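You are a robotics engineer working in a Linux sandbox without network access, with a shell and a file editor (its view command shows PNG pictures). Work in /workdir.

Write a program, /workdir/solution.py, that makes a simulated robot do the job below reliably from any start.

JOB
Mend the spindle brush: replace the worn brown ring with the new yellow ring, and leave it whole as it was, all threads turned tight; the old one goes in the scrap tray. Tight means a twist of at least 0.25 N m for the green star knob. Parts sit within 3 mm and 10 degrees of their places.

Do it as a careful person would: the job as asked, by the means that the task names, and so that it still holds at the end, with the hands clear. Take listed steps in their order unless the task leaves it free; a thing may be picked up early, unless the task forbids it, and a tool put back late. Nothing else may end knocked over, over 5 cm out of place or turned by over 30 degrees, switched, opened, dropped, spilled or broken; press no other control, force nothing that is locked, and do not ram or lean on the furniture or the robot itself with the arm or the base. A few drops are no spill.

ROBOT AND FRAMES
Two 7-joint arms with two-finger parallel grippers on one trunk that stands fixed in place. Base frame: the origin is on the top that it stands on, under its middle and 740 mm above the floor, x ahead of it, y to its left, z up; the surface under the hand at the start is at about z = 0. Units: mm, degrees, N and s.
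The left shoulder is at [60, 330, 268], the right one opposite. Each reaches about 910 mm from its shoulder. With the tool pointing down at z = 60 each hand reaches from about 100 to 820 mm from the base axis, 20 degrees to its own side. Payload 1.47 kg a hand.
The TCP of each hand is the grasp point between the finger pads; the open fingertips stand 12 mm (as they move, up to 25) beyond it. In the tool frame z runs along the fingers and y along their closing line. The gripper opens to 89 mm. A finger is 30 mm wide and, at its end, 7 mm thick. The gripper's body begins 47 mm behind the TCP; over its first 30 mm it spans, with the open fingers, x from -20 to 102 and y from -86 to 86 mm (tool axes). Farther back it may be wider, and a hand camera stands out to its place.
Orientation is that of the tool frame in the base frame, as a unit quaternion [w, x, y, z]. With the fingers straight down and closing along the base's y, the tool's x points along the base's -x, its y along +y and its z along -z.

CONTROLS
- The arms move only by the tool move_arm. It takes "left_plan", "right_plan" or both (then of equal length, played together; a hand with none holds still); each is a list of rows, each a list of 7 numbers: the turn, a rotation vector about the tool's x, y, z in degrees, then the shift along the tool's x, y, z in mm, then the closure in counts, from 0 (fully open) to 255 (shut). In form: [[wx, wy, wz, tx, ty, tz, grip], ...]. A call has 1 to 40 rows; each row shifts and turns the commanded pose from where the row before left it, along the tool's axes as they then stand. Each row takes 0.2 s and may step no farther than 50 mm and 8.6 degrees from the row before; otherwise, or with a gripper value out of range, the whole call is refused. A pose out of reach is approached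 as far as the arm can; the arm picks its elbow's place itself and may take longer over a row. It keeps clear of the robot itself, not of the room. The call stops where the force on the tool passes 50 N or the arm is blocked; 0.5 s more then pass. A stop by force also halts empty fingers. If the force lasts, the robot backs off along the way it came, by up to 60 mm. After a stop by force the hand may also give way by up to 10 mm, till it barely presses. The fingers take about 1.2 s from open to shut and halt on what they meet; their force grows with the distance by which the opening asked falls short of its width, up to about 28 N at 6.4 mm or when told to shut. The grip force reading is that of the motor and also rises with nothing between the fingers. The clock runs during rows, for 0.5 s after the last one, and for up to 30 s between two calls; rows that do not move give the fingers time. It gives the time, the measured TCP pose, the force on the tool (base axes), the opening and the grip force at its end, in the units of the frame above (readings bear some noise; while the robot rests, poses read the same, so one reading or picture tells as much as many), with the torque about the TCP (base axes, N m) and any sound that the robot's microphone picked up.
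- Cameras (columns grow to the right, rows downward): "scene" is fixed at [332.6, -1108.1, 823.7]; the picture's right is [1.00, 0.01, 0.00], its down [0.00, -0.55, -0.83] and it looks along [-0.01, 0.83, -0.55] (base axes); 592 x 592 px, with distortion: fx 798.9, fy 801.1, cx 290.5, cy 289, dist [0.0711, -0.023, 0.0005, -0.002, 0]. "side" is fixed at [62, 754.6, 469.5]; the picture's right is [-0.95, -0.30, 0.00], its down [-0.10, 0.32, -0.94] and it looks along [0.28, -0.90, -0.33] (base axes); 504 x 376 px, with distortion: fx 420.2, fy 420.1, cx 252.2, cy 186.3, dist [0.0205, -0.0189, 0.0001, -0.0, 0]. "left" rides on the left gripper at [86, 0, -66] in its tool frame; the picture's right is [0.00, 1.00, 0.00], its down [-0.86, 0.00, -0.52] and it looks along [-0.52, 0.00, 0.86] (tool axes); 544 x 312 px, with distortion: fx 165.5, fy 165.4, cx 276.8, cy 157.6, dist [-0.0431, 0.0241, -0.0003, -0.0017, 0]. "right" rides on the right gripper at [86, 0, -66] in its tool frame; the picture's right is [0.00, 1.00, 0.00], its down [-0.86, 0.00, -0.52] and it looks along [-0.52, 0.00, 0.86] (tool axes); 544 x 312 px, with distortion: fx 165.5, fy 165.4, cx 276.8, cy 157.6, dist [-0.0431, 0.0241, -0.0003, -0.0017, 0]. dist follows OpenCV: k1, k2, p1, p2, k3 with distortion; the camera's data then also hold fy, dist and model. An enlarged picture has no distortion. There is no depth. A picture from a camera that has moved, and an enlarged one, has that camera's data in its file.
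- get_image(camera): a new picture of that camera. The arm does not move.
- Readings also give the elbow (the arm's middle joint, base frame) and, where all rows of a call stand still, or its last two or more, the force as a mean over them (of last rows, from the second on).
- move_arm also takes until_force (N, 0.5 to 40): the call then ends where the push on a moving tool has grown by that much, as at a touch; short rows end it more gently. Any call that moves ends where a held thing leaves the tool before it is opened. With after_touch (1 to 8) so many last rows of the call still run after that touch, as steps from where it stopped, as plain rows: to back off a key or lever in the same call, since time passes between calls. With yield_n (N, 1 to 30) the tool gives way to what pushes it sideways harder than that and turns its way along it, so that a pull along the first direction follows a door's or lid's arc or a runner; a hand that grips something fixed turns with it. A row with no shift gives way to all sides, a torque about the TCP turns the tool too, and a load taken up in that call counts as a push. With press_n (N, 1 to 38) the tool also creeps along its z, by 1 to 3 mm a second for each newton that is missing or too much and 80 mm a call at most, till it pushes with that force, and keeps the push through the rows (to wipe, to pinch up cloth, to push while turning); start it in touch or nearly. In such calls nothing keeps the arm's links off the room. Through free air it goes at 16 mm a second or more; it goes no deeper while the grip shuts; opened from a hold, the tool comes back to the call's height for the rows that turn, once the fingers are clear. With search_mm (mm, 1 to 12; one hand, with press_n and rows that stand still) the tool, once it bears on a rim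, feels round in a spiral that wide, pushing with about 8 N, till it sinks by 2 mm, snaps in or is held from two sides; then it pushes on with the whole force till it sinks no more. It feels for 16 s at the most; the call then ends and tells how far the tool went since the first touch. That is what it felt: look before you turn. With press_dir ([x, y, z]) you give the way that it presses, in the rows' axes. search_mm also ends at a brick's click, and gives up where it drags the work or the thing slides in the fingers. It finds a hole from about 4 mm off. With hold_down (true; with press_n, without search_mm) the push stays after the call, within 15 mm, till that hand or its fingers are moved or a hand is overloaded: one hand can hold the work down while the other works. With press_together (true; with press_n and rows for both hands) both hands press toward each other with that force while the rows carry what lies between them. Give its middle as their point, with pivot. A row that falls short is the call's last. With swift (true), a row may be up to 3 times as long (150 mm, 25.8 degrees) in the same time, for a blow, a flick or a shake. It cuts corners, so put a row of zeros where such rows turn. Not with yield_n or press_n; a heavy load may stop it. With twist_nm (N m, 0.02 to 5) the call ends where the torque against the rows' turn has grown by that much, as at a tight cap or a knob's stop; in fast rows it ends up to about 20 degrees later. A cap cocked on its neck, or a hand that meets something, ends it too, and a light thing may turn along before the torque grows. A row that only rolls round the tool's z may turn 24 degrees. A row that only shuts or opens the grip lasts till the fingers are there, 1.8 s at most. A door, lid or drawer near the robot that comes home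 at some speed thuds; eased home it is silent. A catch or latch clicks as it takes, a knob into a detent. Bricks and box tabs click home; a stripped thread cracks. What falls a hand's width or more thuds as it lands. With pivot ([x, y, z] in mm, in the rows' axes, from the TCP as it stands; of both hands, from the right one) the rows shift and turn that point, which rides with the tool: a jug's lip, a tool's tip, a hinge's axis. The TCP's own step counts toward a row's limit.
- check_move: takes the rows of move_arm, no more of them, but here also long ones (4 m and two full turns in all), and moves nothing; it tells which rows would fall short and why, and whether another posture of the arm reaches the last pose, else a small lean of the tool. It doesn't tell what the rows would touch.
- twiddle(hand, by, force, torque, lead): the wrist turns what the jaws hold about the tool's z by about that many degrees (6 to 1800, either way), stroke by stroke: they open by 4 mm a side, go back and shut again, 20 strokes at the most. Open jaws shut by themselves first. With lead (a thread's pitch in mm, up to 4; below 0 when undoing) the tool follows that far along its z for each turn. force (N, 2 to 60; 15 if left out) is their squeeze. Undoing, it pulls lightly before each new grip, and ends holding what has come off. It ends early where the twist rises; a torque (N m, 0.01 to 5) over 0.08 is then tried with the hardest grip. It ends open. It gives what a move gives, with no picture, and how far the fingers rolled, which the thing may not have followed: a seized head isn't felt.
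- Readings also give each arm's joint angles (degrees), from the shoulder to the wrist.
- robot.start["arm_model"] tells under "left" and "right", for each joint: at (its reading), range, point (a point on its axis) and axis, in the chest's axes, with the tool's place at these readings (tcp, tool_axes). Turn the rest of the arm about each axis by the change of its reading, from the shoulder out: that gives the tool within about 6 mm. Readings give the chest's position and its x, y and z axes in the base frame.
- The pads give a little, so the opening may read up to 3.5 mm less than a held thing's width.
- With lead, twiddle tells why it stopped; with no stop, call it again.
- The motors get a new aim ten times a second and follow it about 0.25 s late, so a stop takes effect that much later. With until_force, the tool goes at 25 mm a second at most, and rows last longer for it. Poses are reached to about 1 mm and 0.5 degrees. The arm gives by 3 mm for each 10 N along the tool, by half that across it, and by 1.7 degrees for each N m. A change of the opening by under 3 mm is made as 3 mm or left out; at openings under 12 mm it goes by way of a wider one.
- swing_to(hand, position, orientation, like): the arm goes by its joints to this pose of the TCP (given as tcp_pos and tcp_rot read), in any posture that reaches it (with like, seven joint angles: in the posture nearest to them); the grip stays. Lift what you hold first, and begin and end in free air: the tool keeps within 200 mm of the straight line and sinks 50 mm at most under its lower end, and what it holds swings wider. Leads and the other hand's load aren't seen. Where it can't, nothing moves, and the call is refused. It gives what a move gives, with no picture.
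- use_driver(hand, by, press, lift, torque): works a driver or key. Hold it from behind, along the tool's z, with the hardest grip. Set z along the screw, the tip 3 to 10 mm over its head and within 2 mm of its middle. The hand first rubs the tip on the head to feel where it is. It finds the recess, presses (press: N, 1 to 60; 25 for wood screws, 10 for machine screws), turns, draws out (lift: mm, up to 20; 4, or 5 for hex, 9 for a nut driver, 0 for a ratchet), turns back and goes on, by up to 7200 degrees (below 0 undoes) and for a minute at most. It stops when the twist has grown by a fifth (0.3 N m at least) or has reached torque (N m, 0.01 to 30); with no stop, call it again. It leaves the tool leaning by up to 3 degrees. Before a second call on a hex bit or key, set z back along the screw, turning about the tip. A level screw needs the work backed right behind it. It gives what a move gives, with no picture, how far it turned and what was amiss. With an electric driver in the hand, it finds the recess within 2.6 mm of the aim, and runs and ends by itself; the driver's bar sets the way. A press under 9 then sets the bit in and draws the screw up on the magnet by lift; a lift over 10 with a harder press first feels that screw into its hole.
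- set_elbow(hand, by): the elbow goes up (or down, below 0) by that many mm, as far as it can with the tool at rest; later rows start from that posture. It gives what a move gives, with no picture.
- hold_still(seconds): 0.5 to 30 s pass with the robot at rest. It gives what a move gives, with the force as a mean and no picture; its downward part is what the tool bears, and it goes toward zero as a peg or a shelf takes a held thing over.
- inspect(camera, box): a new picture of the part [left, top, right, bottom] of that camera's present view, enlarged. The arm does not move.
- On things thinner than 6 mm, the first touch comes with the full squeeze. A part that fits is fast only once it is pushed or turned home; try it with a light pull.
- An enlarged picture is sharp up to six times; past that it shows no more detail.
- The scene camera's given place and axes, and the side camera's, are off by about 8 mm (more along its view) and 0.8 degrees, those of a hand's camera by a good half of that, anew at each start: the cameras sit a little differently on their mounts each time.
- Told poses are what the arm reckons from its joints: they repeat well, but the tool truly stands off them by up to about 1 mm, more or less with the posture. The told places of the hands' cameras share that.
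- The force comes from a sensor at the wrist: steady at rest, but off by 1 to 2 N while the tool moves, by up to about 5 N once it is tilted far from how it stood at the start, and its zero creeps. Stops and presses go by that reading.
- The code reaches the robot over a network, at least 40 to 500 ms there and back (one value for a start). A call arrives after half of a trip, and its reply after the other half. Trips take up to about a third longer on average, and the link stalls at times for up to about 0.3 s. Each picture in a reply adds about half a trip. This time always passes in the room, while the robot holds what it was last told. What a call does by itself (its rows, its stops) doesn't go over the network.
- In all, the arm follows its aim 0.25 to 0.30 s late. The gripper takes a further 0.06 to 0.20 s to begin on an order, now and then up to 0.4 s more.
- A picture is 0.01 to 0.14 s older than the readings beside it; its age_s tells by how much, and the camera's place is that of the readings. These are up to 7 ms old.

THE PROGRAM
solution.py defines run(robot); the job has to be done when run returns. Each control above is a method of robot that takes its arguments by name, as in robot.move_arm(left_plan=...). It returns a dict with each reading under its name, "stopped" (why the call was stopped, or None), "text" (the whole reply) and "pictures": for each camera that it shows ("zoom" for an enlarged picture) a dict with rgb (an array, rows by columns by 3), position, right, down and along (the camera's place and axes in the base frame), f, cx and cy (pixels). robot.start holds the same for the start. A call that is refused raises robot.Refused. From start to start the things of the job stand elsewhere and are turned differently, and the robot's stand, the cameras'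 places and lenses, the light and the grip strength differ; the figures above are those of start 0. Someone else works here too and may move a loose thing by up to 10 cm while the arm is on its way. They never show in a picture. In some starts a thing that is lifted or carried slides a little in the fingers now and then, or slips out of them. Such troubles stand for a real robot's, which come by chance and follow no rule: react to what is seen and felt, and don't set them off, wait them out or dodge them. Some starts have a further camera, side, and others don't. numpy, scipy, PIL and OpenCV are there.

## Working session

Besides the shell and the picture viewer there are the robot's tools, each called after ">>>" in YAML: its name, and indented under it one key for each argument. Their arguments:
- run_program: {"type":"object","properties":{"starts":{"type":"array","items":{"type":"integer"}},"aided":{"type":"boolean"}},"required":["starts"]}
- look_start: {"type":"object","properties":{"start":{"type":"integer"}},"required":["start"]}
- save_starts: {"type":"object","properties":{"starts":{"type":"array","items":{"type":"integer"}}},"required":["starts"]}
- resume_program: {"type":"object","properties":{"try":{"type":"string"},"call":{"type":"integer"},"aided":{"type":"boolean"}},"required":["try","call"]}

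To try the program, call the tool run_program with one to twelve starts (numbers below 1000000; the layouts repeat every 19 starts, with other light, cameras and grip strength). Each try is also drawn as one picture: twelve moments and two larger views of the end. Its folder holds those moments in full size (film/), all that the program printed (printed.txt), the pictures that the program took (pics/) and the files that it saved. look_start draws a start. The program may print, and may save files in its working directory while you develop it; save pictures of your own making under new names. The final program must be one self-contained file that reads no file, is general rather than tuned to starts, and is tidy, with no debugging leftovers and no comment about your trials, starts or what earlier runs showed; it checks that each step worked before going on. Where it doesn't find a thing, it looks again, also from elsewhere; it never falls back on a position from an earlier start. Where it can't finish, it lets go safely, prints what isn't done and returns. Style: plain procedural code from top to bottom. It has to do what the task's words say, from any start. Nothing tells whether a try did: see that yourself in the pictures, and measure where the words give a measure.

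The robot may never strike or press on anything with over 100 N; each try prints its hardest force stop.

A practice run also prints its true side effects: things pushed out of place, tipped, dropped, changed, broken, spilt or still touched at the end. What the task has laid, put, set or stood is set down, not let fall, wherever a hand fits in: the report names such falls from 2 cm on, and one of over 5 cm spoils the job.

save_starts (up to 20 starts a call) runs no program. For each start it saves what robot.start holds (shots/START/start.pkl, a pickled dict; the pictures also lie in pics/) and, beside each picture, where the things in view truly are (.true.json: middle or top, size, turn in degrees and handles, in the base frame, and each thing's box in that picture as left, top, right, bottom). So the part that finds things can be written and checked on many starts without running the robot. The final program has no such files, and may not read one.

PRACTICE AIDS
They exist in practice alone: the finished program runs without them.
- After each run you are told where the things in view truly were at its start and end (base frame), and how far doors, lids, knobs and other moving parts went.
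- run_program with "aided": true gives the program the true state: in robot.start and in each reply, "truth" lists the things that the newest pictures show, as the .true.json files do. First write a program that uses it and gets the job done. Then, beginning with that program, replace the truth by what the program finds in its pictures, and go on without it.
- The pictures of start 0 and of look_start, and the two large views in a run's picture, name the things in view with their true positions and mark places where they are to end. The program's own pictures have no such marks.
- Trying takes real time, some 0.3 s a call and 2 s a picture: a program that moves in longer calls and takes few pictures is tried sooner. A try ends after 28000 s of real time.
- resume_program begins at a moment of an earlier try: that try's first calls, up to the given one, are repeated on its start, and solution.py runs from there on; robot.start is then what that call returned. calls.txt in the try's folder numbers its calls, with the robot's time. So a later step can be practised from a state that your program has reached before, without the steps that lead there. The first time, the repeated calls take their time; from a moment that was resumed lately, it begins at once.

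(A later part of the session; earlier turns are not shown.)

>>> run_program:
  starts: [129,0,1,3,18,12]
  aided: true

```text
start 129: the program ran to its end; ended at 755 s after 390 calls; force stops 0; side effects: none; picture: runs/051_start129/film.png
truly, at the start (base frame, mm): black ring middle [173.0, 180.0, 32.0], turned -90.0 degrees; red spacer middle [173.0, 180.0, 45.0], turned -90.0 degrees; black ring middle [173.0, 180.0, 58.0], turned -90.0 degrees; red spacer middle [173.0, 180.0, 71.0], turned -90.0 degrees; yellow ring middle [207.0, 65.0, 8.0], turned -177.0 degrees; red spacer middle [173.0, 180.0, 97.0], turned -90.0 degrees; white ring middle [173.0, 180.0, 110.0], turned -90.0 degrees; red spacer middle [173.0, 180.0, 123.0], turned -90.0 degrees; white ring middle [173.0, 180.0, 136.0], turned -90.0 degrees; silver flange middle [173.0, 180.0, 149.0], turned -90.0 degrees; green star knob middle [173.0, 180.0, 164.0], turned -90.0 degrees; worn brown ring middle [173.0, 180.0, 84.0], turned -90.0 degrees; brush scrap top [200.0, 465.0, 4.0], turned -87.0 degrees; scrap tray middle [200.0, 465.0, 15.0], turned -87.0 degrees; leaflet middle [557.0, 237.0, 133.0], turned -89.0 degrees
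truly, at the end (base frame, mm): black ring middle [173.0, 180.0, 32.0], turned -90.0 degrees; red spacer middle [173.0, 180.0, 45.0], turned -90.0 degrees; black ring middle [173.0, 180.0, 58.0], turned -90.0 degrees; red spacer middle [173.0, 180.0, 71.0], turned -90.0 degrees; yellow ring middle [173.0, 180.0, 84.0], turned 90.0 degrees; red spacer middle [173.0, 179.0, 97.0], turned -75.0 degrees; white ring middle [173.0, 180.0, 110.0], turned 0.0 degrees; red spacer middle [173.0, 179.0, 123.0], turned -75.0 degrees; white ring middle [173.0, 180.0, 136.0], turned -90.0 degrees; silver flange middle [173.0, 180.0, 149.0], turned -105.0 degrees; green star knob middle [173.0, 180.0, 164.0], turned 140.0 degrees; worn brown ring middle [204.0, 464.0, 12.0], turned 154.0 degrees; brush scrap top [200.0, 465.0, 4.0], turned -87.0 degrees
The brush is mended and the worn ring is in the scrap tray.

start 0: the program ran to its end; ended at 896 s after 416 calls; force stops 0; side effects: none; picture: runs/051_start0/film.png
truly, at the start (base frame, mm): black ring middle [223.0, -120.0, 32.0], turned -90.0 degrees; black ring middle [223.0, -120.0, 58.0], turned -90.0 degrees; yellow ring middle [201.0, -216.0, 8.0], turned -39.0 degrees; red spacer middle [223.0, -120.0, 97.0], turned -90.0 degrees; white ring middle [223.0, -120.0, 110.0], turned -90.0 degrees; red spacer middle [223.0, -120.0, 123.0], turned -90.0 degrees; white ring middle [223.0, -120.0, 136.0], turned -90.0 degrees; silver flange middle [223.0, -120.0, 149.0], turned -90.0 degrees; green star knob middle [223.0, -120.0, 164.0], turned -90.0 degrees; worn brown ring middle [223.0, -120.0, 84.0], turned -90.0 degrees; brush scrap top [250.0, 165.0, 4.0], turned -87.0 degrees; leaflet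 middle [574.0, -201.0, 133.0], turned -94.0 degrees; scrap tray middle [250.0, 165.0, 15.0], turned -87.0 degrees
truly, at the end (base frame, mm): black ring middle [223.0, -120.0, 32.0], turned -90.0 degrees; black ring middle [223.0, -120.0, 58.0], turned -90.0 degrees; yellow ring middle [223.0, -120.0, 84.0], turned 1.0 degrees; red spacer middle [223.0, -120.0, 97.0], turned -90.0 degrees; white ring middle [223.0, -120.0, 110.0], turned 90.0 degrees; red spacer middle [223.0, -120.0, 123.0], turned -90.0 degrees; white ring middle [223.0, -120.0, 136.0], turned -89.0 degrees; silver flange middle [223.0, -120.0, 149.0], turned -90.0 degrees; green star knob middle [223.0, -120.0, 164.0], turned 132.0 degrees; worn brown ring middle [255.0, 167.0, 12.0], turned 17.0 degrees; brush scrap top [250.0, 165.0, 4.0], turned -87.0 degrees
The brush is mended and the worn ring is in the scrap tray.

start 1: the program ran to its end; ended at 759 s after 370 calls; force stops 0; side effects: none; picture: runs/051_start1/film.png
truly, at the start (base frame, mm): black ring middle [223.0, -120.0, 32.0], turned -90.0 degrees; black ring middle [223.0, -120.0, 58.0], turned -90.0 degrees; yellow ring middle [259.0, -17.0, 8.0], turned -35.0 degrees; red spacer middle [223.0, -120.0, 97.0], turned -90.0 degrees; white ring middle [223.0, -120.0, 110.0], turned -90.0 degrees; red spacer middle [223.0, -120.0, 123.0], turned -90.0 degrees; white ring middle [223.0, -120.0, 136.0], turned -90.0 degrees; silver flange middle [223.0, -120.0, 149.0], turned -90.0 degrees; green star knob middle [223.0, -120.0, 164.0], turned -90.0 degrees; worn brown ring middle [223.0, -120.0, 84.0], turned -90.0 degrees; brush scrap top [250.0, 165.0, 4.0], turned -87.0 degrees; leaflet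 middle [556.0, -96.0, 133.0], turned -100.0 degrees
truly, at the end (base frame, mm): black ring middle [223.0, -120.0, 32.0], turned -90.0 degrees; black ring middle [223.0, -120.0, 58.0], turned -90.0 degrees; red spacer middle [223.0, -120.0, 71.0], turned -90.0 degrees; yellow ring middle [223.0, -120.0, 84.0], turned -90.0 degrees; red spacer middle [223.0, -120.0, 97.0], turned -120.0 degrees; white ring middle [223.0, -120.0, 110.0], turned 90.0 degrees; red spacer middle [223.0, -121.0, 123.0], turned -135.0 degrees; white ring middle [223.0, -120.0, 136.0], turned -90.0 degrees; silver flange middle [223.0, -121.0, 149.0], turned -135.0 degrees; green star knob middle [223.0, -120.0, 164.0], turned 61.0 degrees; worn brown ring middle [250.0, 160.0, 12.0], turned -15.0 degrees; brush scrap top [250.0, 165.0, 4.0], turned -87.0 degrees
The brush is mended and the worn ring is in the scrap tray.

start 3: the program ran to its end; ended at 780 s after 396 calls; force stops 0; side effects: none; picture: runs/051_start3/film.png
truly, at the start (base frame, mm): black ring middle [223.0, 130.0, 32.0], turned -90.0 degrees; black ring middle [223.0, 130.0, 58.0], turned -90.0 degrees; red spacer middle [223.0, 130.0, 71.0], turned -90.0 degrees; yellow ring middle [274.0, -61.0, 8.0], turned 77.0 degrees; red spacer middle [223.0, 130.0, 97.0], turned -90.0 degrees; white ring middle [223.0, 130.0, 110.0], turned -90.0 degrees; red spacer middle [223.0, 130.0, 123.0], turned -90.0 degrees; white ring middle [223.0, 130.0, 136.0], turned -90.0 degrees; silver flange middle [223.0, 130.0, 149.0], turned -90.0 degrees; green star knob middle [223.0, 130.0, 164.0], turned -90.0 degrees; worn brown ring middle [223.0, 130.0, 84.0], turned -90.0 degrees; brush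 scrap top [250.0, 415.0, 4.0], turned -87.0 degrees; leaflet middle [581.0, 30.0, 133.0], turned -88.0 degrees
truly, at the end (base frame, mm): black ring middle [223.0, 130.0, 32.0], turned -90.0 degrees; black ring middle [223.0, 130.0, 58.0], turned -90.0 degrees; red spacer middle [223.0, 130.0, 71.0], turned -90.0 degrees; yellow ring middle [223.0, 130.0, 84.0], turned -90.0 degrees; red spacer middle [223.0, 129.0, 97.0], turned -165.0 degrees; white ring middle [223.0, 130.0, 110.0], turned 0.0 degrees; red spacer middle [223.0, 130.0, 123.0], turned -75.0 degrees; white ring middle [223.0, 130.0, 136.0], turned -90.0 degrees; silver flange middle [223.0, 130.0, 149.0], turned -105.0 degrees; green star knob middle [223.0, 130.0, 164.0], turned 140.0 degrees; worn brown ring middle [253.0, 412.0, 12.0], turned -43.0 degrees; brush scrap top [250.0, 415.0, 4.0], turned -87.0 degrees
The brush is mended and the worn ring is in the scrap tray.

start 18: the program ran to its end; ended at 739 s after 366 calls; force stops 0; side effects: none; picture: runs/051_start18/film.png
truly, at the start (base frame, mm): black ring middle [223.0, 130.0, 32.0], turned -90.0 degrees; black ring middle [223.0, 130.0, 58.0], turned -90.0 degrees; yellow ring middle [250.0, -26.0, 8.0], turned 57.0 degrees; white ring middle [223.0, 130.0, 110.0], turned -90.0 degrees; red spacer middle [223.0, 130.0, 123.0], turned -90.0 degrees; white ring middle [223.0, 130.0, 136.0], turned -90.0 degrees; silver flange middle [223.0, 130.0, 149.0], turned -90.0 degrees; green star knob middle [223.0, 130.0, 164.0], turned -90.0 degrees; worn brown ring middle [223.0, 130.0, 84.0], turned -90.0 degrees; brush scrap top [250.0, 415.0, 4.0], turned -87.0 degrees; scrap tray middle [250.0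, 415.0, 15.0], turned -87.0 degrees; leaflet middle [508.0, 230.0, 133.0], turned -104.0 degrees
truly, at the end (base frame, mm): black ring middle [223.0, 130.0, 32.0], turned -90.0 degrees; black ring middle [223.0, 130.0, 58.0], turned -90.0 degrees; yellow ring middle [223.0, 130.0, 84.0], turned -91.0 degrees; white ring middle [223.0, 130.0, 110.0], turned -90.0 degrees; red spacer middle [223.0, 130.0, 123.0], turned -90.0 degrees; white ring middle [223.0, 130.0, 136.0], turned -91.0 degrees; silver flange middle [223.0, 130.0, 149.0], turned -90.0 degrees; green star knob middle [223.0, 130.0, 164.0], turned 130.0 degrees; worn brown ring middle [249.0, 419.0, 12.0], turned -25.0 degrees; brush scrap top [250.0, 415.0, 4.0], turned -87.0 degrees
The brush is mended and the worn ring is in the scrap tray.

start 12: the program ran to its end; ended at 691 s after 355 calls; force stops 0; side effects: none; picture: runs/051_start12/film.png
truly, at the start (base frame, mm): black ring middle [223.0, 80.0, 32.0], turned -90.0 degrees; black ring middle [223.0, 80.0, 58.0], turned -90.0 degrees; yellow ring middle [378.0, 14.0, 8.0], turned 179.0 degrees; white ring middle [223.0, 80.0, 110.0], turned -90.0 degrees; white ring middle [223.0, 80.0, 136.0], turned -90.0 degrees; silver flange middle [223.0, 80.0, 149.0], turned -90.0 degrees; green star knob middle [223.0, 80.0, 164.0], turned -90.0 degrees; worn brown ring middle [223.0, 80.0, 84.0], turned -90.0 degrees; brush scrap top [250.0, 365.0, 4.0], turned -87.0 degrees; leaflet middle [575.0, 97.0, 133.0], turned -104.0 degrees; scrap tray middle [250.0, 365.0, 15.0], turned -87.0 degrees
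truly, at the end (base frame, mm): black ring middle [223.0, 80.0, 32.0], turned -90.0 degrees; black ring middle [223.0, 80.0, 58.0], turned -90.0 degrees; yellow ring middle [223.0, 80.0, 84.0], turned 180.0 degrees; red spacer middle [224.0, 80.0, 97.0], turned -90.0 degrees; white ring middle [223.0, 80.0, 110.0], turned -90.0 degrees; white ring middle [223.0, 80.0, 136.0], turned -90.0 degrees; silver flange middle [223.0, 80.0, 149.0], turned -90.0 degrees; green star knob middle [223.0, 80.0, 164.0], turned 135.0 degrees; worn brown ring middle [251.0, 367.0, 12.0], turned -45.0 degrees; brush scrap top [250.0, 365.0, 4.0], turned -87.0 degrees
The brush is mended and the worn ring is in the scrap tray.
```

```bash
cd /workdir && cp sol.py solution.py && for d in runs/051_start*; do echo "== $d $(cat $d/printed.txt)"; grep "####\|patch_below =\|> search" $d/log.txt | cut -c1-170 | sed 's/  */ /g'; done
```

```text
== runs/051_start0 The brush is mended and the worn ring is in the scrap tray.
 292.5 #### SLIP lower white ring [ 122.9 -216.4 87.6] yellow at [ 198.5 -216. 0. ]
 308.5 #### FOUND lower white ring [ 120. -223.1 0. ]
 361.9 #### SLIP brown ring [ 232.8 -290.7 87.1] yellow at [ 198.5 -216. 0. ]
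 375.8 #### FOUND brown ring [ 221.2 -293. 0. ]
 415.9 > search scrap tray right
== runs/051_start1 The brush is mended and the worn ring is in the scrap tray.
 278.4 #### SLIP lower white ring [360.3 70.1 86.3] yellow at [258. -20. 0.]
 286.0 #### FOUND lower white ring [361.9 57.4 0. ]
 336.1 #### SLIP brown ring [145.1 66.8 86.8] yellow at [258. -20. 0.]
 343.8 #### FOUND brown ring [144.6 63.5 0. ]
== runs/051_start12 The brush is mended and the worn ring is in the scrap tray.
 277.6 #### SLIP lower white ring [350. -65.1 87.4] yellow at [377. 11.5 0. ]
 284.1 #### FOUND lower white ring [354.9 -68.8 0. ]
 326.4 #### SLIP brown ring [405.6 141.5 87.3] yellow at [377. 11.5 0. ]
 333.0 #### FOUND brown ring [406.8 143.6 0. ]
== runs/051_start129 The brush is mended and the worn ring is in the scrap tray.
 250.4 #### SLIP lower white ring [239.2 -10.3 87.2] yellow at [209. 64. 0.]
 262.2 #### FOUND lower white ring [242.8 -10.3 0. ]
 334.0 #### SLIP brown ring [154.9 7.6 86.7] yellow at [209. 64. 0.]
 340.6 #### FOUND brown ring [156.5 -2.7 0. ]
== runs/051_start18 The brush is mended and the worn ring is in the scrap tray.
 266.0 #### SLIP lower white ring [292.8 -88.3 86.9] yellow at [247.5 -27. 0. ]
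 272.9 #### FOUND lower white ring [295.2 -90.8 0. ]
 318.2 #### SLIP brown ring [296. 37.4 87.2] yellow at [247.5 -27. 0. ]
 325.4 #### FOUND brown ring [290.4 41. 0. ]
== runs/051_start3 The brush is mended and the worn ring is in the scrap tray.
 292.7 #### SLIP lower white ring [ 246.7 -138.5 87.7] yellow at [272. -62. 0.]
 303.9 #### FOUND lower white ring [ 250.2 -136.9 0. ]
 351.5 #### SLIP brown ring [342.2 -34.3 87.4] yellow at [272. -62. 0.]
 362.7 #### FOUND brown ring [360.2 -51.2 0. ]
```

>>> run_program:
  starts: [152,153,154,155,156,157,158,159,160,161,162,163]

```text
start 152: the program ran to its end; ended at 643 s after 338 calls; force stops 0; side effects: none; picture: runs/052_start152/film.png
truly, at the start (base frame, mm): black ring middle [223.0, -120.0, 32.0], turned -90.0 degrees; red spacer middle [223.0, -120.0, 45.0], turned -90.0 degrees; black ring middle [223.0, -120.0, 58.0], turned -90.0 degrees; red spacer middle [223.0, -120.0, 71.0], turned -90.0 degrees; yellow ring middle [201.0, -216.0, 8.0], turned -39.0 degrees; red spacer middle [223.0, -120.0, 97.0], turned -90.0 degrees; white ring middle [223.0, -120.0, 110.0], turned -90.0 degrees; red spacer middle [223.0, -120.0, 123.0], turned -90.0 degrees; white ring middle [223.0, -120.0, 136.0], turned -90.0 degrees; silver flange middle [223.0, -120.0, 149.0], turned -90.0 degrees; green star knob middle [223.0, -120.0, 164.0], turned -90.0 degrees; worn brown ring middle [223.0, -120.0, 84.0], turned -90.0 degrees; brush scrap top [250.0, 165.0, 4.0], turned -87.0 degrees; scrap tray middle [250.0, 165.0, 15.0], turned -87.0 degrees; leaflet middle [574.0, -201.0, 133.0], turned -94.0 degrees
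truly, at the end (base frame, mm): black ring middle [223.0, -120.0, 32.0], turned -90.0 degrees; red spacer middle [223.0, -120.0, 45.0], turned -90.0 degrees; black ring middle [223.0, -120.0, 58.0], turned -90.0 degrees; red spacer middle [223.0, -119.0, 71.0], turned -90.0 degrees; yellow ring middle [223.0, -120.0, 84.0], turned 0.0 degrees; red spacer middle [223.0, -120.0, 97.0], turned -75.0 degrees; white ring middle [223.0, -120.0, 110.0], turned -90.0 degrees; red spacer middle [223.0, -120.0, 123.0], turned -90.0 degrees; white ring middle [223.0, -120.0, 136.0], turned -90.0 degrees; silver flange middle [222.0, -120.0, 149.0], turned -75.0 degrees; green star knob middle [223.0, -120.0, 164.0], turned 125.0 degrees; worn brown ring middle [247.0, 167.0, 12.0], turned -90.0 degrees; brush scrap top [250.0, 165.0, 4.0], turned -87.0 degrees
The brush is mended and the worn ring is in the scrap tray.

start 153: the program ran to its end; ended at 774 s after 412 calls; force stops 0; side effects: none; picture: runs/052_start153/film.png
truly, at the start (base frame, mm): black ring middle [223.0, -120.0, 32.0], turned -90.0 degrees; black ring middle [223.0, -120.0, 58.0], turned -90.0 degrees; red spacer middle [223.0, -120.0, 71.0], turned -90.0 degrees; yellow ring middle [259.0, -17.0, 8.0], turned -35.0 degrees; white ring middle [223.0, -120.0, 110.0], turned -90.0 degrees; red spacer middle [223.0, -120.0, 123.0], turned -90.0 degrees; white ring middle [223.0, -120.0, 136.0], turned -90.0 degrees; silver flange middle [223.0, -120.0, 149.0], turned -90.0 degrees; green star knob middle [223.0, -120.0, 164.0], turned -90.0 degrees; worn brown ring middle [223.0, -120.0, 84.0], turned -90.0 degrees; brush scrap top [250.0, 165.0, 4.0], turned -87.0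 degrees; leaflet middle [556.0, -96.0, 133.0], turned -100.0 degrees
truly, at the end (base frame, mm): black ring middle [223.0, -120.0, 32.0], turned -90.0 degrees; black ring middle [223.0, -120.0, 58.0], turned -90.0 degrees; red spacer middle [223.0, -120.0, 71.0], turned -90.0 degrees; yellow ring middle [223.0, -120.0, 84.0], turned 0.0 degrees; red spacer middle [223.0, -120.0, 97.0], turned -120.0 degrees; white ring middle [223.0, -120.0, 110.0], turned -90.0 degrees; red spacer middle [223.0, -121.0, 123.0], turned -135.0 degrees; white ring middle [223.0, -120.0, 136.0], turned -90.0 degrees; silver flange middle [223.0, -120.0, 149.0], turned -135.0 degrees; green star knob middle [223.0, -120.0, 164.0], turned 45.0 degrees; worn brown ring middle [252.0, 162.0, 12.0], turned -15.0 degrees; brush scrap top [250.0, 165.0, 4.0], turned -87.0 degrees
The brush is mended and the worn ring is in the scrap tray.

start 154: the program ran to its end; ended at 645 s after 341 calls; force stops 0; side effects: none; picture: runs/052_start154/film.png
truly, at the start (base frame, mm): black ring middle [223.0, -120.0, 32.0], turned -90.0 degrees; black ring middle [223.0, -120.0, 58.0], turned -90.0 degrees; yellow ring middle [114.0, -225.0, 8.0], turned 139.0 degrees; red spacer middle [223.0, -120.0, 97.0], turned -90.0 degrees; white ring middle [223.0, -120.0, 110.0], turned -90.0 degrees; white ring middle [223.0, -120.0, 136.0], turned -90.0 degrees; silver flange middle [223.0, -120.0, 149.0], turned -90.0 degrees; green star knob middle [223.0, -120.0, 164.0], turned -90.0 degrees; worn brown ring middle [223.0, -120.0, 84.0], turned -90.0 degrees; brush scrap top [250.0, 165.0, 4.0], turned -87.0 degrees; leaflet middle [505.0, 7.0, 133.0], turned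 -70.0 degrees; scrap tray middle [250.0, 165.0, 15.0], turned -87.0 degrees
truly, at the end (base frame, mm): black ring middle [223.0, -120.0, 32.0], turned -90.0 degrees; black ring middle [223.0, -120.0, 58.0], turned -90.0 degrees; yellow ring middle [223.0, -120.0, 84.0], turned -90.0 degrees; red spacer middle [224.0, -120.0, 97.0], turned -75.0 degrees; white ring middle [223.0, -120.0, 110.0], turned -89.0 degrees; white ring middle [223.0, -120.0, 136.0], turned -90.0 degrees; silver flange middle [224.0, -120.0, 149.0], turned -90.0 degrees; green star knob middle [223.0, -120.0, 164.0], turned 125.0 degrees; worn brown ring middle [248.0, 168.0, 12.0], turned -105.0 degrees; brush scrap top [250.0, 165.0, 4.0], turned -87.0 degrees
The brush is mended and the worn ring is in the scrap tray.

start 155: the program ran to its end; ended at 782 s after 372 calls; force stops 0; side effects: none; picture: runs/052_start155/film.png
truly, at the start (base frame, mm): black ring middle [223.0, 130.0, 32.0], turned -90.0 degrees; red spacer middle [223.0, 130.0, 45.0], turned -90.0 degrees; black ring middle [223.0, 130.0, 58.0], turned -90.0 degrees; red spacer middle [223.0, 130.0, 71.0], turned -90.0 degrees; yellow ring middle [274.0, -61.0, 8.0], turned 77.0 degrees; red spacer middle [223.0, 130.0, 97.0], turned -90.0 degrees; white ring middle [223.0, 130.0, 110.0], turned -90.0 degrees; red spacer middle [223.0, 130.0, 123.0], turned -90.0 degrees; white ring middle [223.0, 130.0, 136.0], turned -90.0 degrees; silver flange middle [223.0, 130.0, 149.0], turned -90.0 degrees; green star knob middle [223.0, 130.0, 164.0], turned -90.0 degrees; worn brown ring middle [223.0, 130.0, 84.0], turned -90.0 degrees; brush scrap top [250.0, 415.0, 4.0], turned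 -87.0 degrees; leaflet middle [581.0, 30.0, 133.0], turned -88.0 degrees; scrap tray middle [250.0, 415.0, 15.0], turned -87.0 degrees
truly, at the end (base frame, mm): black ring middle [223.0, 130.0, 32.0], turned -90.0 degrees; red spacer middle [223.0, 130.0, 45.0], turned -90.0 degrees; black ring middle [223.0, 130.0, 58.0], turned -90.0 degrees; red spacer middle [223.0, 130.0, 71.0], turned -90.0 degrees; yellow ring middle [223.0, 130.0, 84.0], turned 90.0 degrees; red spacer middle [223.0, 130.0, 97.0], turned -105.0 degrees; white ring middle [223.0, 130.0, 110.0], turned -90.0 degrees; red spacer middle [223.0, 129.0, 123.0], turned -75.0 degrees; white ring middle [223.0, 130.0, 136.0], turned -90.0 degrees; silver flange middle [223.0, 130.0, 149.0], turned -104.0 degrees; green star knob middle [223.0, 130.0, 164.0], turned 129.0 degrees; worn brown ring middle [250.0, 418.0, 12.0], turned -45.0 degrees; brush scrap top [250.0, 415.0, 4.0], turned -87.0 degrees
The brush is mended and the worn ring is in the scrap tray.

start 156: the program ran to its end; ended at 664 s after 334 calls; force stops 0; side effects: none; picture: runs/052_start156/film.png
truly, at the start (base frame, mm): black ring middle [173.0, 130.0, 32.0], turned -90.0 degrees; red spacer middle [173.0, 130.0, 45.0], turned -90.0 degrees; black ring middle [173.0, 130.0, 58.0], turned -90.0 degrees; red spacer middle [173.0, 130.0, 71.0], turned -90.0 degrees; yellow ring middle [236.0, 42.0, 8.0], turned 146.0 degrees; red spacer middle [173.0, 130.0, 97.0], turned -90.0 degrees; white ring middle [173.0, 130.0, 110.0], turned -90.0 degrees; red spacer middle [173.0, 130.0, 123.0], turned -90.0 degrees; white ring middle [173.0, 130.0, 136.0], turned -90.0 degrees; silver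 flange middle [173.0, 130.0, 149.0], turned -90.0 degrees; green star knob middle [173.0, 130.0, 164.0], turned -90.0 degrees; worn brown ring middle [173.0, 130.0, 84.0], turned -90.0 degrees; brush scrap top [200.0, 415.0, 4.0], turned -87.0 degrees; scrap tray middle [200.0, 415.0, 15.0], turned -87.0 degrees
truly, at the end (base frame, mm): black ring middle [173.0, 130.0, 32.0], turned -90.0 degrees; red spacer middle [173.0, 130.0, 45.0], turned -90.0 degrees; black ring middle [173.0, 130.0, 58.0], turned -90.0 degrees; red spacer middle [173.0, 129.0, 71.0], turned -90.0 degrees; yellow ring middle [173.0, 130.0, 84.0], turned 91.0 degrees; red spacer middle [173.0, 130.0, 97.0], turned -90.0 degrees; white ring middle [173.0, 130.0, 110.0], turned -90.0 degrees; red spacer middle [173.0, 130.0, 123.0], turned -75.0 degrees; white ring middle [173.0, 130.0, 136.0], turned -90.0 degrees; silver flange middle [173.0, 130.0, 149.0], turned -75.0 degrees; green star knob middle [173.0, 130.0, 164.0], turned 125.0 degrees; worn brown ring middle [197.0, 416.0, 12.0], turned 0.0 degrees; brush scrap top [200.0, 415.0, 4.0], turned -87.0 degrees
The brush is mended and the worn ring is in the scrap tray.

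start 157: the program ran to its end; ended at 695 s after 345 calls; force stops 0; side effects: none; picture: runs/052_start157/film.png
truly, at the start (base frame, mm): black ring middle [223.0, 180.0, 32.0], turned -90.0 degrees; black ring middle [223.0, 180.0, 58.0], turned -90.0 degrees; yellow ring middle [83.0, 137.0, 8.0], turned -30.0 degrees; white ring middle [223.0, 180.0, 110.0], turned -90.0 degrees; white ring middle [223.0, 180.0, 136.0], turned -90.0 degrees; silver flange middle [223.0, 180.0, 149.0], turned -90.0 degrees; green star knob middle [223.0, 180.0, 164.0], turned -90.0 degrees; worn brown ring middle [223.0, 180.0, 84.0], turned -90.0 degrees; brush scrap top [250.0, 465.0, 4.0], turned -87.0 degrees; scrap tray middle [250.0, 465.0, 15.0], turned -87.0 degrees
truly, at the end (base frame, mm): black ring middle [223.0, 180.0, 32.0], turned -90.0 degrees; black ring middle [223.0, 180.0, 58.0], turned -90.0 degrees; red spacer middle [223.0, 180.0, 71.0], turned -90.0 degrees; yellow ring middle [223.0, 180.0, 84.0], turned -180.0 degrees; red spacer middle [224.0, 180.0, 97.0], turned -105.0 degrees; white ring middle [223.0, 180.0, 110.0], turned -90.0 degrees; red spacer middle [224.0, 180.0, 123.0], turned -105.0 degrees; white ring middle [223.0, 180.0, 136.0], turned -90.0 degrees; silver flange middle [223.0, 180.0, 149.0], turned -90.0 degrees; green star knob middle [223.0, 180.0, 164.0], turned 47.0 degrees; worn brown ring middle [254.0, 465.0, 12.0], turned 30.0 degrees; brush scrap top [250.0, 465.0, 4.0], turned -87.0 degrees
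The brush is mended and the worn ring is in the scrap tray.

start 158: the program ran to its end; ended at 787 s after 393 calls; force stops 0; side effects: none; picture: runs/052_start158/film.png
truly, at the start (base frame, mm): black ring middle [223.0, 180.0, 32.0], turned -90.0 degrees; black ring middle [223.0, 180.0, 58.0], turned -90.0 degrees; red spacer middle [223.0, 180.0, 71.0], turned -90.0 degrees; yellow ring middle [56.0, 108.0, 8.0], turned 105.0 degrees; red spacer middle [223.0, 180.0, 97.0], turned -90.0 degrees; white ring middle [223.0, 180.0, 110.0], turned -90.0 degrees; red spacer middle [223.0, 180.0, 123.0], turned -90.0 degrees; white ring middle [223.0, 180.0, 136.0], turned -90.0 degrees; silver flange middle [223.0, 180.0, 149.0], turned -90.0 degrees; green star knob middle [223.0, 180.0, 164.0], turned -90.0 degrees; worn brown ring middle [223.0, 180.0, 84.0], turned -90.0 degrees; brush scrap top [250.0, 465.0, 4.0], turned -87.0 degrees; scrap tray middle [250.0, 465.0, 15.0], turned -87.0 degrees; leaflet middle [484.0, 70.0, 133.0], turned -80.0 degrees
truly, at the end (base frame, mm): black ring middle [223.0, 180.0, 32.0], turned -90.0 degrees; black ring middle [223.0, 180.0, 58.0], turned -90.0 degrees; red spacer middle [223.0, 180.0, 71.0], turned -90.0 degrees; yellow ring middle [223.0, 180.0, 84.0], turned 0.0 degrees; red spacer middle [223.0, 179.0, 97.0], turned -120.0 degrees; white ring middle [223.0, 180.0, 110.0], turned -90.0 degrees; red spacer middle [224.0, 179.0, 123.0], turned -120.0 degrees; white ring middle [223.0, 180.0, 136.0], turned -90.0 degrees; silver flange middle [223.0, 180.0, 149.0], turned -91.0 degrees; green star knob middle [223.0, 180.0, 164.0], turned 20.0 degrees; worn brown ring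 middle [254.0, 465.0, 12.0], turned 30.0 degrees; brush scrap top [250.0, 465.0, 4.0], turned -87.0 degrees
The brush is mended and the worn ring is in the scrap tray.

start 159: the program ran to its end; ended at 714 s after 362 calls; force stops 0; side effects: none; picture: runs/052_start159/film.png
truly, at the start (base frame, mm): black ring middle [214.0, 182.0, 32.0], turned -135.0 degrees; black ring middle [214.0, 182.0, 58.0], turned -135.0 degrees; red spacer middle [214.0, 182.0, 71.0], turned -135.0 degrees; yellow ring middle [5.0, 213.0, 8.0], turned 122.0 degrees; white ring middle [214.0, 182.0, 110.0], turned -135.0 degrees; white ring middle [214.0, 182.0, 136.0], turned -135.0 degrees; silver flange middle [214.0, 182.0, 149.0], turned -135.0 degrees; green star knob middle [214.0, 182.0, 164.0], turned -135.0 degrees; worn brown ring middle [214.0, 182.0, 84.0], turned -135.0 degrees; brush scrap top [435.0, 364.0, 4.0], turned -132.0 degrees; leaflet middle [437.0, 10.0, 133.0], turned -133.0 degrees; scrap tray middle [435.0, 364.0, 15.0], turned -132.0 degrees
truly, at the end (base frame, mm): black ring middle [214.0, 182.0, 32.0], turned -135.0 degrees; black ring middle [214.0, 182.0, 58.0], turned -135.0 degrees; red spacer middle [214.0, 182.0, 71.0], turned -135.0 degrees; yellow ring middle [214.0, 181.0, 84.0], turned -135.0 degrees; red spacer middle [214.0, 181.0, 97.0], turned 30.0 degrees; white ring middle [214.0, 182.0, 110.0], turned -135.0 degrees; red spacer middle [215.0, 182.0, 123.0], turned -135.0 degrees; white ring middle [214.0, 182.0, 136.0], turned -135.0 degrees; silver flange middle [214.0, 181.0, 149.0], turned -135.0 degrees; green star knob middle [214.0, 182.0, 164.0], turned 95.0 degrees; worn brown ring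 middle [434.0, 366.0, 12.0], turned -120.0 degrees; brush scrap top [435.0, 364.0, 4.0], turned -132.0 degrees
The brush is mended and the worn ring is in the scrap tray.

start 160: the program ran to its end; ended at 761 s after 369 calls; force stops 0; side effects: none; picture: runs/052_start160/film.png
truly, at the start (base frame, mm): black ring middle [223.0, -120.0, 32.0], turned -90.0 degrees; black ring middle [223.0, -120.0, 58.0], turned -90.0 degrees; yellow ring middle [224.0, -245.0, 8.0], turned 175.0 degrees; red spacer middle [223.0, -120.0, 97.0], turned -90.0 degrees; white ring middle [223.0, -120.0, 110.0], turned -90.0 degrees; red spacer middle [223.0, -120.0, 123.0], turned -90.0 degrees; white ring middle [223.0, -120.0, 136.0], turned -90.0 degrees; silver flange middle [223.0, -120.0, 149.0], turned -90.0 degrees; green star knob middle [223.0, -120.0, 164.0], turned -90.0 degrees; worn brown ring middle [223.0, -120.0, 84.0], turned -90.0 degrees; brush scrap top [250.0, 165.0, 4.0], turned -87.0 degrees; leaflet middle [543.0, -142.0, 133.0], turned -90.0 degrees; scrap tray middle [250.0, 165.0, 15.0], turned -87.0 degrees
truly, at the end (base frame, mm): black ring middle [223.0, -120.0, 32.0], turned -90.0 degrees; black ring middle [223.0, -120.0, 58.0], turned -90.0 degrees; red spacer middle [223.0, -120.0, 71.0], turned -90.0 degrees; yellow ring middle [223.0, -120.0, 84.0], turned 180.0 degrees; red spacer middle [223.0, -121.0, 97.0], turned -105.0 degrees; white ring middle [223.0, -121.0, 110.0], turned -90.0 degrees; red spacer middle [223.0, -121.0, 123.0], turned -120.0 degrees; white ring middle [223.0, -120.0, 136.0], turned -90.0 degrees; silver flange middle [224.0, -120.0, 149.0], turned -90.0 degrees; green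 star knob middle [223.0, -120.0, 164.0], turned 45.0 degrees; worn brown ring middle [251.0, 161.0, 12.0], turned -30.0 degrees; brush scrap top [250.0, 165.0, 4.0], turned -87.0 degrees
The brush is mended and the worn ring is in the scrap tray.

start 161: the program ran to its end; ended at 905 s after 472 calls; force stops 0; side effects: none; picture: runs/052_start161/film.png
truly, at the start (base frame, mm): black ring middle [173.0, 230.0, 32.0], turned -90.0 degrees; black ring middle [173.0, 230.0, 58.0], turned -90.0 degrees; yellow ring middle [68.0, 80.0, 8.0], turned 96.0 degrees; white ring middle [173.0, 230.0, 110.0], turned -90.0 degrees; white ring middle [173.0, 230.0, 136.0], turned -90.0 degrees; silver flange middle [173.0, 230.0, 149.0], turned -90.0 degrees; green star knob middle [173.0, 230.0, 164.0], turned -90.0 degrees; worn brown ring middle [173.0, 230.0, 84.0], turned -90.0 degrees; brush scrap top [200.0, 515.0, 4.0], turned -87.0 degrees; leaflet middle [535.0, 117.0, 133.0], turned -89.0 degrees; scrap tray middle [200.0, 515.0, 15.0], turned -87.0 degrees
truly, at the end (base frame, mm): black ring middle [173.0, 230.0, 32.0], turned -90.0 degrees; black ring middle [173.0, 230.0, 58.0], turned -90.0 degrees; red spacer middle [173.0, 230.0, 71.0], turned -90.0 degrees; yellow ring middle [173.0, 230.0, 84.0], turned 90.0 degrees; red spacer middle [173.0, 230.0, 97.0], turned -105.0 degrees; white ring middle [173.0, 230.0, 110.0], turned -90.0 degrees; red spacer middle [173.0, 229.0, 123.0], turned -120.0 degrees; white ring middle [173.0, 230.0, 136.0], turned -90.0 degrees; silver flange middle [173.0, 230.0, 149.0], turned -105.0 degrees; green star knob middle [173.0, 230.0, 164.0], turned 51.0 degrees; worn brown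 ring middle [204.0, 515.0, 12.0], turned 45.0 degrees; brush scrap top [200.0, 515.0, 4.0], turned -87.0 degrees
The brush is mended and the worn ring is in the scrap tray.

start 162: the program ran to its end; ended at 771 s after 337 calls; force stops 0; side effects: none; picture: runs/052_start162/film.png
truly, at the start (base frame, mm): black ring middle [223.0, 30.0, 32.0], turned -90.0 degrees; black ring middle [223.0, 30.0, 58.0], turned -90.0 degrees; yellow ring middle [152.0, -139.0, 8.0], turned 95.0 degrees; white ring middle [223.0, 30.0, 110.0], turned -90.0 degrees; white ring middle [223.0, 30.0, 136.0], turned -90.0 degrees; silver flange middle [223.0, 30.0, 149.0], turned -90.0 degrees; green star knob middle [223.0, 30.0, 164.0], turned -90.0 degrees; worn brown ring middle [223.0, 30.0, 84.0], turned -90.0 degrees; brush scrap top [250.0, 315.0, 4.0], turned -87.0 degrees; leaflet middle [585.0, 125.0, 133.0], turned -86.0 degrees; scrap tray middle [250.0, 315.0, 15.0], turned -87.0 degrees
truly, at the end (base frame, mm): black ring middle [223.0, 30.0, 32.0], turned -90.0 degrees; black ring middle [223.0, 30.0, 58.0], turned -90.0 degrees; red spacer middle [223.0, 30.0, 71.0], turned -90.0 degrees; yellow ring middle [223.0, 30.0, 84.0], turned 90.0 degrees; red spacer middle [223.0, 29.0, 97.0], turned -90.0 degrees; white ring middle [223.0, 30.0, 110.0], turned -90.0 degrees; red spacer middle [224.0, 30.0, 123.0], turned 120.0 degrees; white ring middle [223.0, 30.0, 136.0], turned -90.0 degrees; silver flange middle [223.0, 30.0, 149.0], turned -90.0 degrees; green star knob middle [223.0, 30.0, 164.0], turned -14.0 degrees; worn brown ring middle [253.0, 310.0, 12.0], turned -29.0 degrees; brush scrap top [250.0, 315.0, 4.0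], turned -87.0 degrees
The brush is mended and the worn ring is in the scrap tray.

start 163: the program ran to its end; ended at 658 s after 341 calls; force stops 0; side effects: none; picture: runs/052_start163/film.png
truly, at the start (base frame, mm): black ring middle [223.0, 80.0, 32.0], turned -90.0 degrees; red spacer middle [223.0, 80.0, 45.0], turned -90.0 degrees; black ring middle [223.0, 80.0, 58.0], turned -90.0 degrees; red spacer middle [223.0, 80.0, 71.0], turned -90.0 degrees; yellow ring middle [122.0, -191.0, 8.0], turned -108.0 degrees; red spacer middle [223.0, 80.0, 97.0], turned -90.0 degrees; white ring middle [223.0, 80.0, 110.0], turned -90.0 degrees; red spacer middle [223.0, 80.0, 123.0], turned -90.0 degrees; white ring middle [223.0, 80.0, 136.0], turned -90.0 degrees; silver flange middle [223.0, 80.0, 149.0], turned -90.0 degrees; green star knob middle [223.0, 80.0, 164.0], turned -90.0 degrees; worn brown ring middle [223.0, 80.0, 84.0], turned -90.0 degrees; brush scrap top [250.0, 365.0, 4.0], turned -87.0 degrees; leaflet middle [498.0, -34.0, 133.0], turned -87.0 degrees; scrap tray middle [250.0, 365.0, 15.0], turned -87.0 degrees
truly, at the end (base frame, mm): black ring middle [223.0, 80.0, 32.0], turned -90.0 degrees; red spacer middle [223.0, 80.0, 45.0], turned -90.0 degrees; black ring middle [223.0, 80.0, 58.0], turned -90.0 degrees; red spacer middle [223.0, 80.0, 71.0], turned -90.0 degrees; yellow ring middle [223.0, 80.0, 84.0], turned 90.0 degrees; red spacer middle [222.0, 80.0, 97.0], turned -75.0 degrees; white ring middle [223.0, 80.0, 110.0], turned -90.0 degrees; red spacer middle [223.0, 81.0, 123.0], turned -90.0 degrees; white ring middle [223.0, 80.0, 136.0], turned -90.0 degrees; silver flange middle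 [223.0, 80.0, 149.0], turned -75.0 degrees; green star knob middle [223.0, 80.0, 164.0], turned 152.0 degrees; worn brown ring middle [247.0, 369.0, 12.0], turned -120.0 degrees; brush scrap top [250.0, 365.0, 4.0], turned -87.0 degrees
The brush is mended and the worn ring is in the scrap tray.
```

```bash
cd /workdir && cmp sol.py solution.py && awk '$1>376 && $1<470' runs/051_start0/log.txt | cut -c1-170 | sed 's/  */ /g' | head -70; for d in runs/052_start*; do echo "$d: $(ls $d/pics | grep -c png) pics; wide: $(ls $d/pics | grep png | grep -vc zoom)"; done
```

```text
 378.0 . 166 sw r [ 222.6 -290.4 242.4] F [ 0. -0.2 0.3] Mz -0.01 w 88.9 J 32 -36 3 147 -13 100 156 
 379.9 . 167 mo r [ 221.8 -290.9 71.3] F [0.3 0.2 0.1] Mz -0.02 w 74.5 J 31 -15 3 163 -16 65 164 
 379.9 . 168 inspect
 379.9 < likeness pic brown ring [ 221.2 -293. 0. ] 35 = (_,_) 0.97 [ 221.2 -293. 0. ]
 379.9 < fit_edges pic brown [ 221.2 -293. 0. ] 5 0 = ([ 221.6 -292.1 0. ],-40.50,0.72) ERR [ 0.6 -0.1 0. ] yaw -132.0 tilt 0
 379.9 < measure pic brown ring [ 221.2 -293. 0. ] 35 = ([ 221.6 -292.1 0. ],-40.50) 
 379.9 < choose_grip brown ring [ 221.6 -292.1 0. ] ((right,_,35),(right,[-120],35)) = (right,-120,35) 
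 381.8 . 169 mo r [ 222.5 -290.3 56.8] F [ 0.3 -0.1 0.1] Mz -0.03 w 74.5 J 30 -12 3 163 -17 62 165 
 383.9 . 170 mo r [ 222.9 -289.3 26.9] F [ 0.1 -0.2 0.1] Mz -0.03 w 74.5 J 29 -4 3 164 -19 54 168 
 383.9 < lower right [ 222.9 -289.8 27. ] _ 8 = -0.06 
 386.2 . 171 mo r [ 222.9 -289.3 27.1] F [-0.1 -0.2 0.4] Mz -0.01 w 56.2 J 29 -4 3 164 -19 54 168 
 390.1 . 172 mo r [ 222.5 -289.7 242.7] F [-0.1 -0.1 -0.3] Mz -0.01 w 56.2 J 32 -36 3 147 -13 101 156 
 390.1 < choose_grip brown ring [249.5 167.5 4. ] ((right,_,35)) = (right,-75,35) 
 390.1 > look_at_tray right -75
 390.1 > rest left
 393.0 . 173 sw r [317.4 -66.2 308.1] F [-0.3 -0.1 0.2] Mz 0.02 w 56.2 J 51 4 5 100 -15 108 153 
 393.0 REFUSED 173 swing_to it found no way there; nothing moved
 393.0 REFUSED 173 swing_to it found no way there; nothing moved
 395.1 . 174 sw r [317. -1.6 302.9] F [-0.8 -0.3 -0.3] Mz 0.05 w 56.2 J 61 14 1 88 -16 109 152 
 395.1 REFUSED 174 swing_to it found no way there; nothing moved
 395.1 REFUSED 174 swing_to it found no way there; nothing moved
 395.1 REFUSED 174 swing_to it found no way there; nothing moved
 395.1 REFUSED 174 swing_to it found no way there; nothing moved
 398.0 . 175 sw r [313.6 21.6 299.2] F [-0.1 -0.1 0. ] Mz 0.01 w 56.2 J 62 17 2 84 -16 110 152 
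 398.0 REFUSED 175 swing_to it found no way there; nothing moved
 400.4 . 176 sw r [313.7 21.9 320.4] F [-0.1 -0.2 0. ] Mz 0.01 w 56.2 J 62 18 2 80 -16 113 151 
 404.3 . 177 sw r [ 433. -305.8 407.4] F [-0.4 0.1 -0.3] Mz 0.01 w 56.2 J 10 -5 -1 91 -8 109 8 
 408.2 . 178 sw r [ 272.3 -542.4 470.1] F [-0.4 0. -0.3] Mz -0.01 w 56.2 J -41 -27 -2 102 -1 105 -134 
 412.0 . 179 sw r [ 433.5 -304.5 407.5] F [ 0.1 -0.3 0.1] Mz -0.02 w 56.2 J 5 -5 4 91 -8 109 7 
 415.9 . 180 sw r [313.7 21.5 320.2] F [-0.1 -0.4 0.2] Mz 0.01 w 56.2 J 62 17 2 80 -16 113 151 
 415.9 REFUSED 180 swing_to it found no way there; nothing moved
 415.9 REFUSED 180 swing_to it found no way there; nothing moved
 415.9 REFUSED 180 swing_to it found no way there; nothing moved
 415.9 REFUSED 180 swing_to it found no way there; nothing moved
 415.9 ! travel right [248.7 170.5 242.1]
 415.9 . 181 get_image
 415.9 < likeness pic scrap tray [249.5 167.5 0. ] 160 = (_,_) 0.44 [247.5 198.5 0. ]
 415.9 > search scrap tray right
 415.9 . 182 get_image
 415.9 < likeness pic scrap tray [250. 0. 0.] 700 = (_,_) 0.43 [246. 199. 0.]
 415.9 < spot pic scrap tray () = True [246. 199. 0.]
 415.9 < search = True 
 415.9 < choose_grip brown ring [246. 199. 4.] ((right,_,35),(left,_,35),(right,_,-30),(left,_,-30)) = (right,15,35) 
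 415.9 < choose_grip brown ring [246. 199. 4.] ((right,_,35)) = (right,15,35) 
 415.9 > look_at_tray right 15
 415.9 > rest left
 420.6 . 183 sw r [313.5 21.6 400.1] F [ 0.1 -0.3 0.3] Mz -0.02 w 56.2 J 63 22 2 61 -18 128 146 
 420.6 REFUSED 183 swing_to it found no way there; nothing moved
 420.6 REFUSED 183 swing_to it found no way there; nothing moved
 420.6 REFUSED 183 swing_to it found no way there; nothing moved
 422.9 . 184 sw r [309.7 42.1 396.7] F [-0.1 -0.3 0. ] Mz 0.01 w 56.2 J 64 19 4 65 -21 122 139 
 422.9 REFUSED 184 swing_to it found no way there; nothing moved
 424.6 . 185 sw r [309.7 42.2 399.5] F [ 0. -0.5 0.4] Mz 0.0 w 56.2 J 64 20 4 64 -21 122 138 
 424.6 REFUSED 185 swing_to it found no way there; nothing moved
 427.2 . 186 sw r [274.9 118. 395.1] F [ 0.1 -0.3 0.1] Mz 0.03 w 56.2 J 76 10 3 81 -28 98 110 
 428.9 . 187 sw r [194.1 185.3 400.3] F [-0.2 -0.4 0. ] Mz 0.05 w 56.2 J 79 0 10 97 -35 75 81 
 430.4 . 188 sw r [194.4 185.1 242.2] F [ 0. -0.2 -0.1] Mz 0.03 w 56.2 J 76 4 11 117 -42 55 96 
 430.4 . 189 get_image
 430.4 < likeness pic scrap tray [246. 199. 0.] 160 = (_,_) 0.85 [261. 162. 0.]
 430.4 < choose_grip brown ring [261.9 162.4 4. ] ((right,_,35),(left,_,35),(right,_,-30),(left,_,-30)) = (right,30,35) 
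 430.4 < choose_grip brown ring [261.9 162.4 4. ] ((right,_,35)) = (right,30,35) 
 430.4 > look_at_tray right 30
 430.4 > rest left
 432.9 . 190 sw r [172.5 110.9 242.5] F [-0.1 -0.2 0.2] Mz 0.01 w 56.2 J 82 -15 3 139 -42 43 84 
 432.9 . 191 get_image
 432.9 < likeness pic scrap tray [261.9 162.4 0. ] 160 = (_,_) 0.91 [253.9 166.4 0. ]
 432.9 > set_down [253.9 166.5 4. ] 30
 432.9 > rest left
 435.1 . 192 sw r [251.4 165.5 242. ] F [ 0. -0.4 -0.1] Mz 0.03 w 56.2 J 77 -3 -2 127 -42 37 76 
 437.6 . 193 mo r [251.8 165.6 63.8] F [-0.1 -0.5 0. ] Mz 0.03 w 56.2 J 76 19 -5 128 -76 22 112 
runs/052_start152: 41 pics; wide: 8
runs/052_start153: 52 pics; wide: 8
runs/052_start154: 41 pics; wide: 8
runs/052_start155: 45 pics; wide: 8
runs/052_start156: 42 pics; wide: 8
runs/052_start157: 42 pics; wide: 8
runs/052_start158: 50 pics; wide: 8
runs/052_start159: 41 pics; wide: 8
runs/052_start160: 45 pics; wide: 8
runs/052_start161: 39 pics; wide: 8
runs/052_start162: 43 pics; wide: 8
runs/052_start163: 42 pics; wide: 8
```

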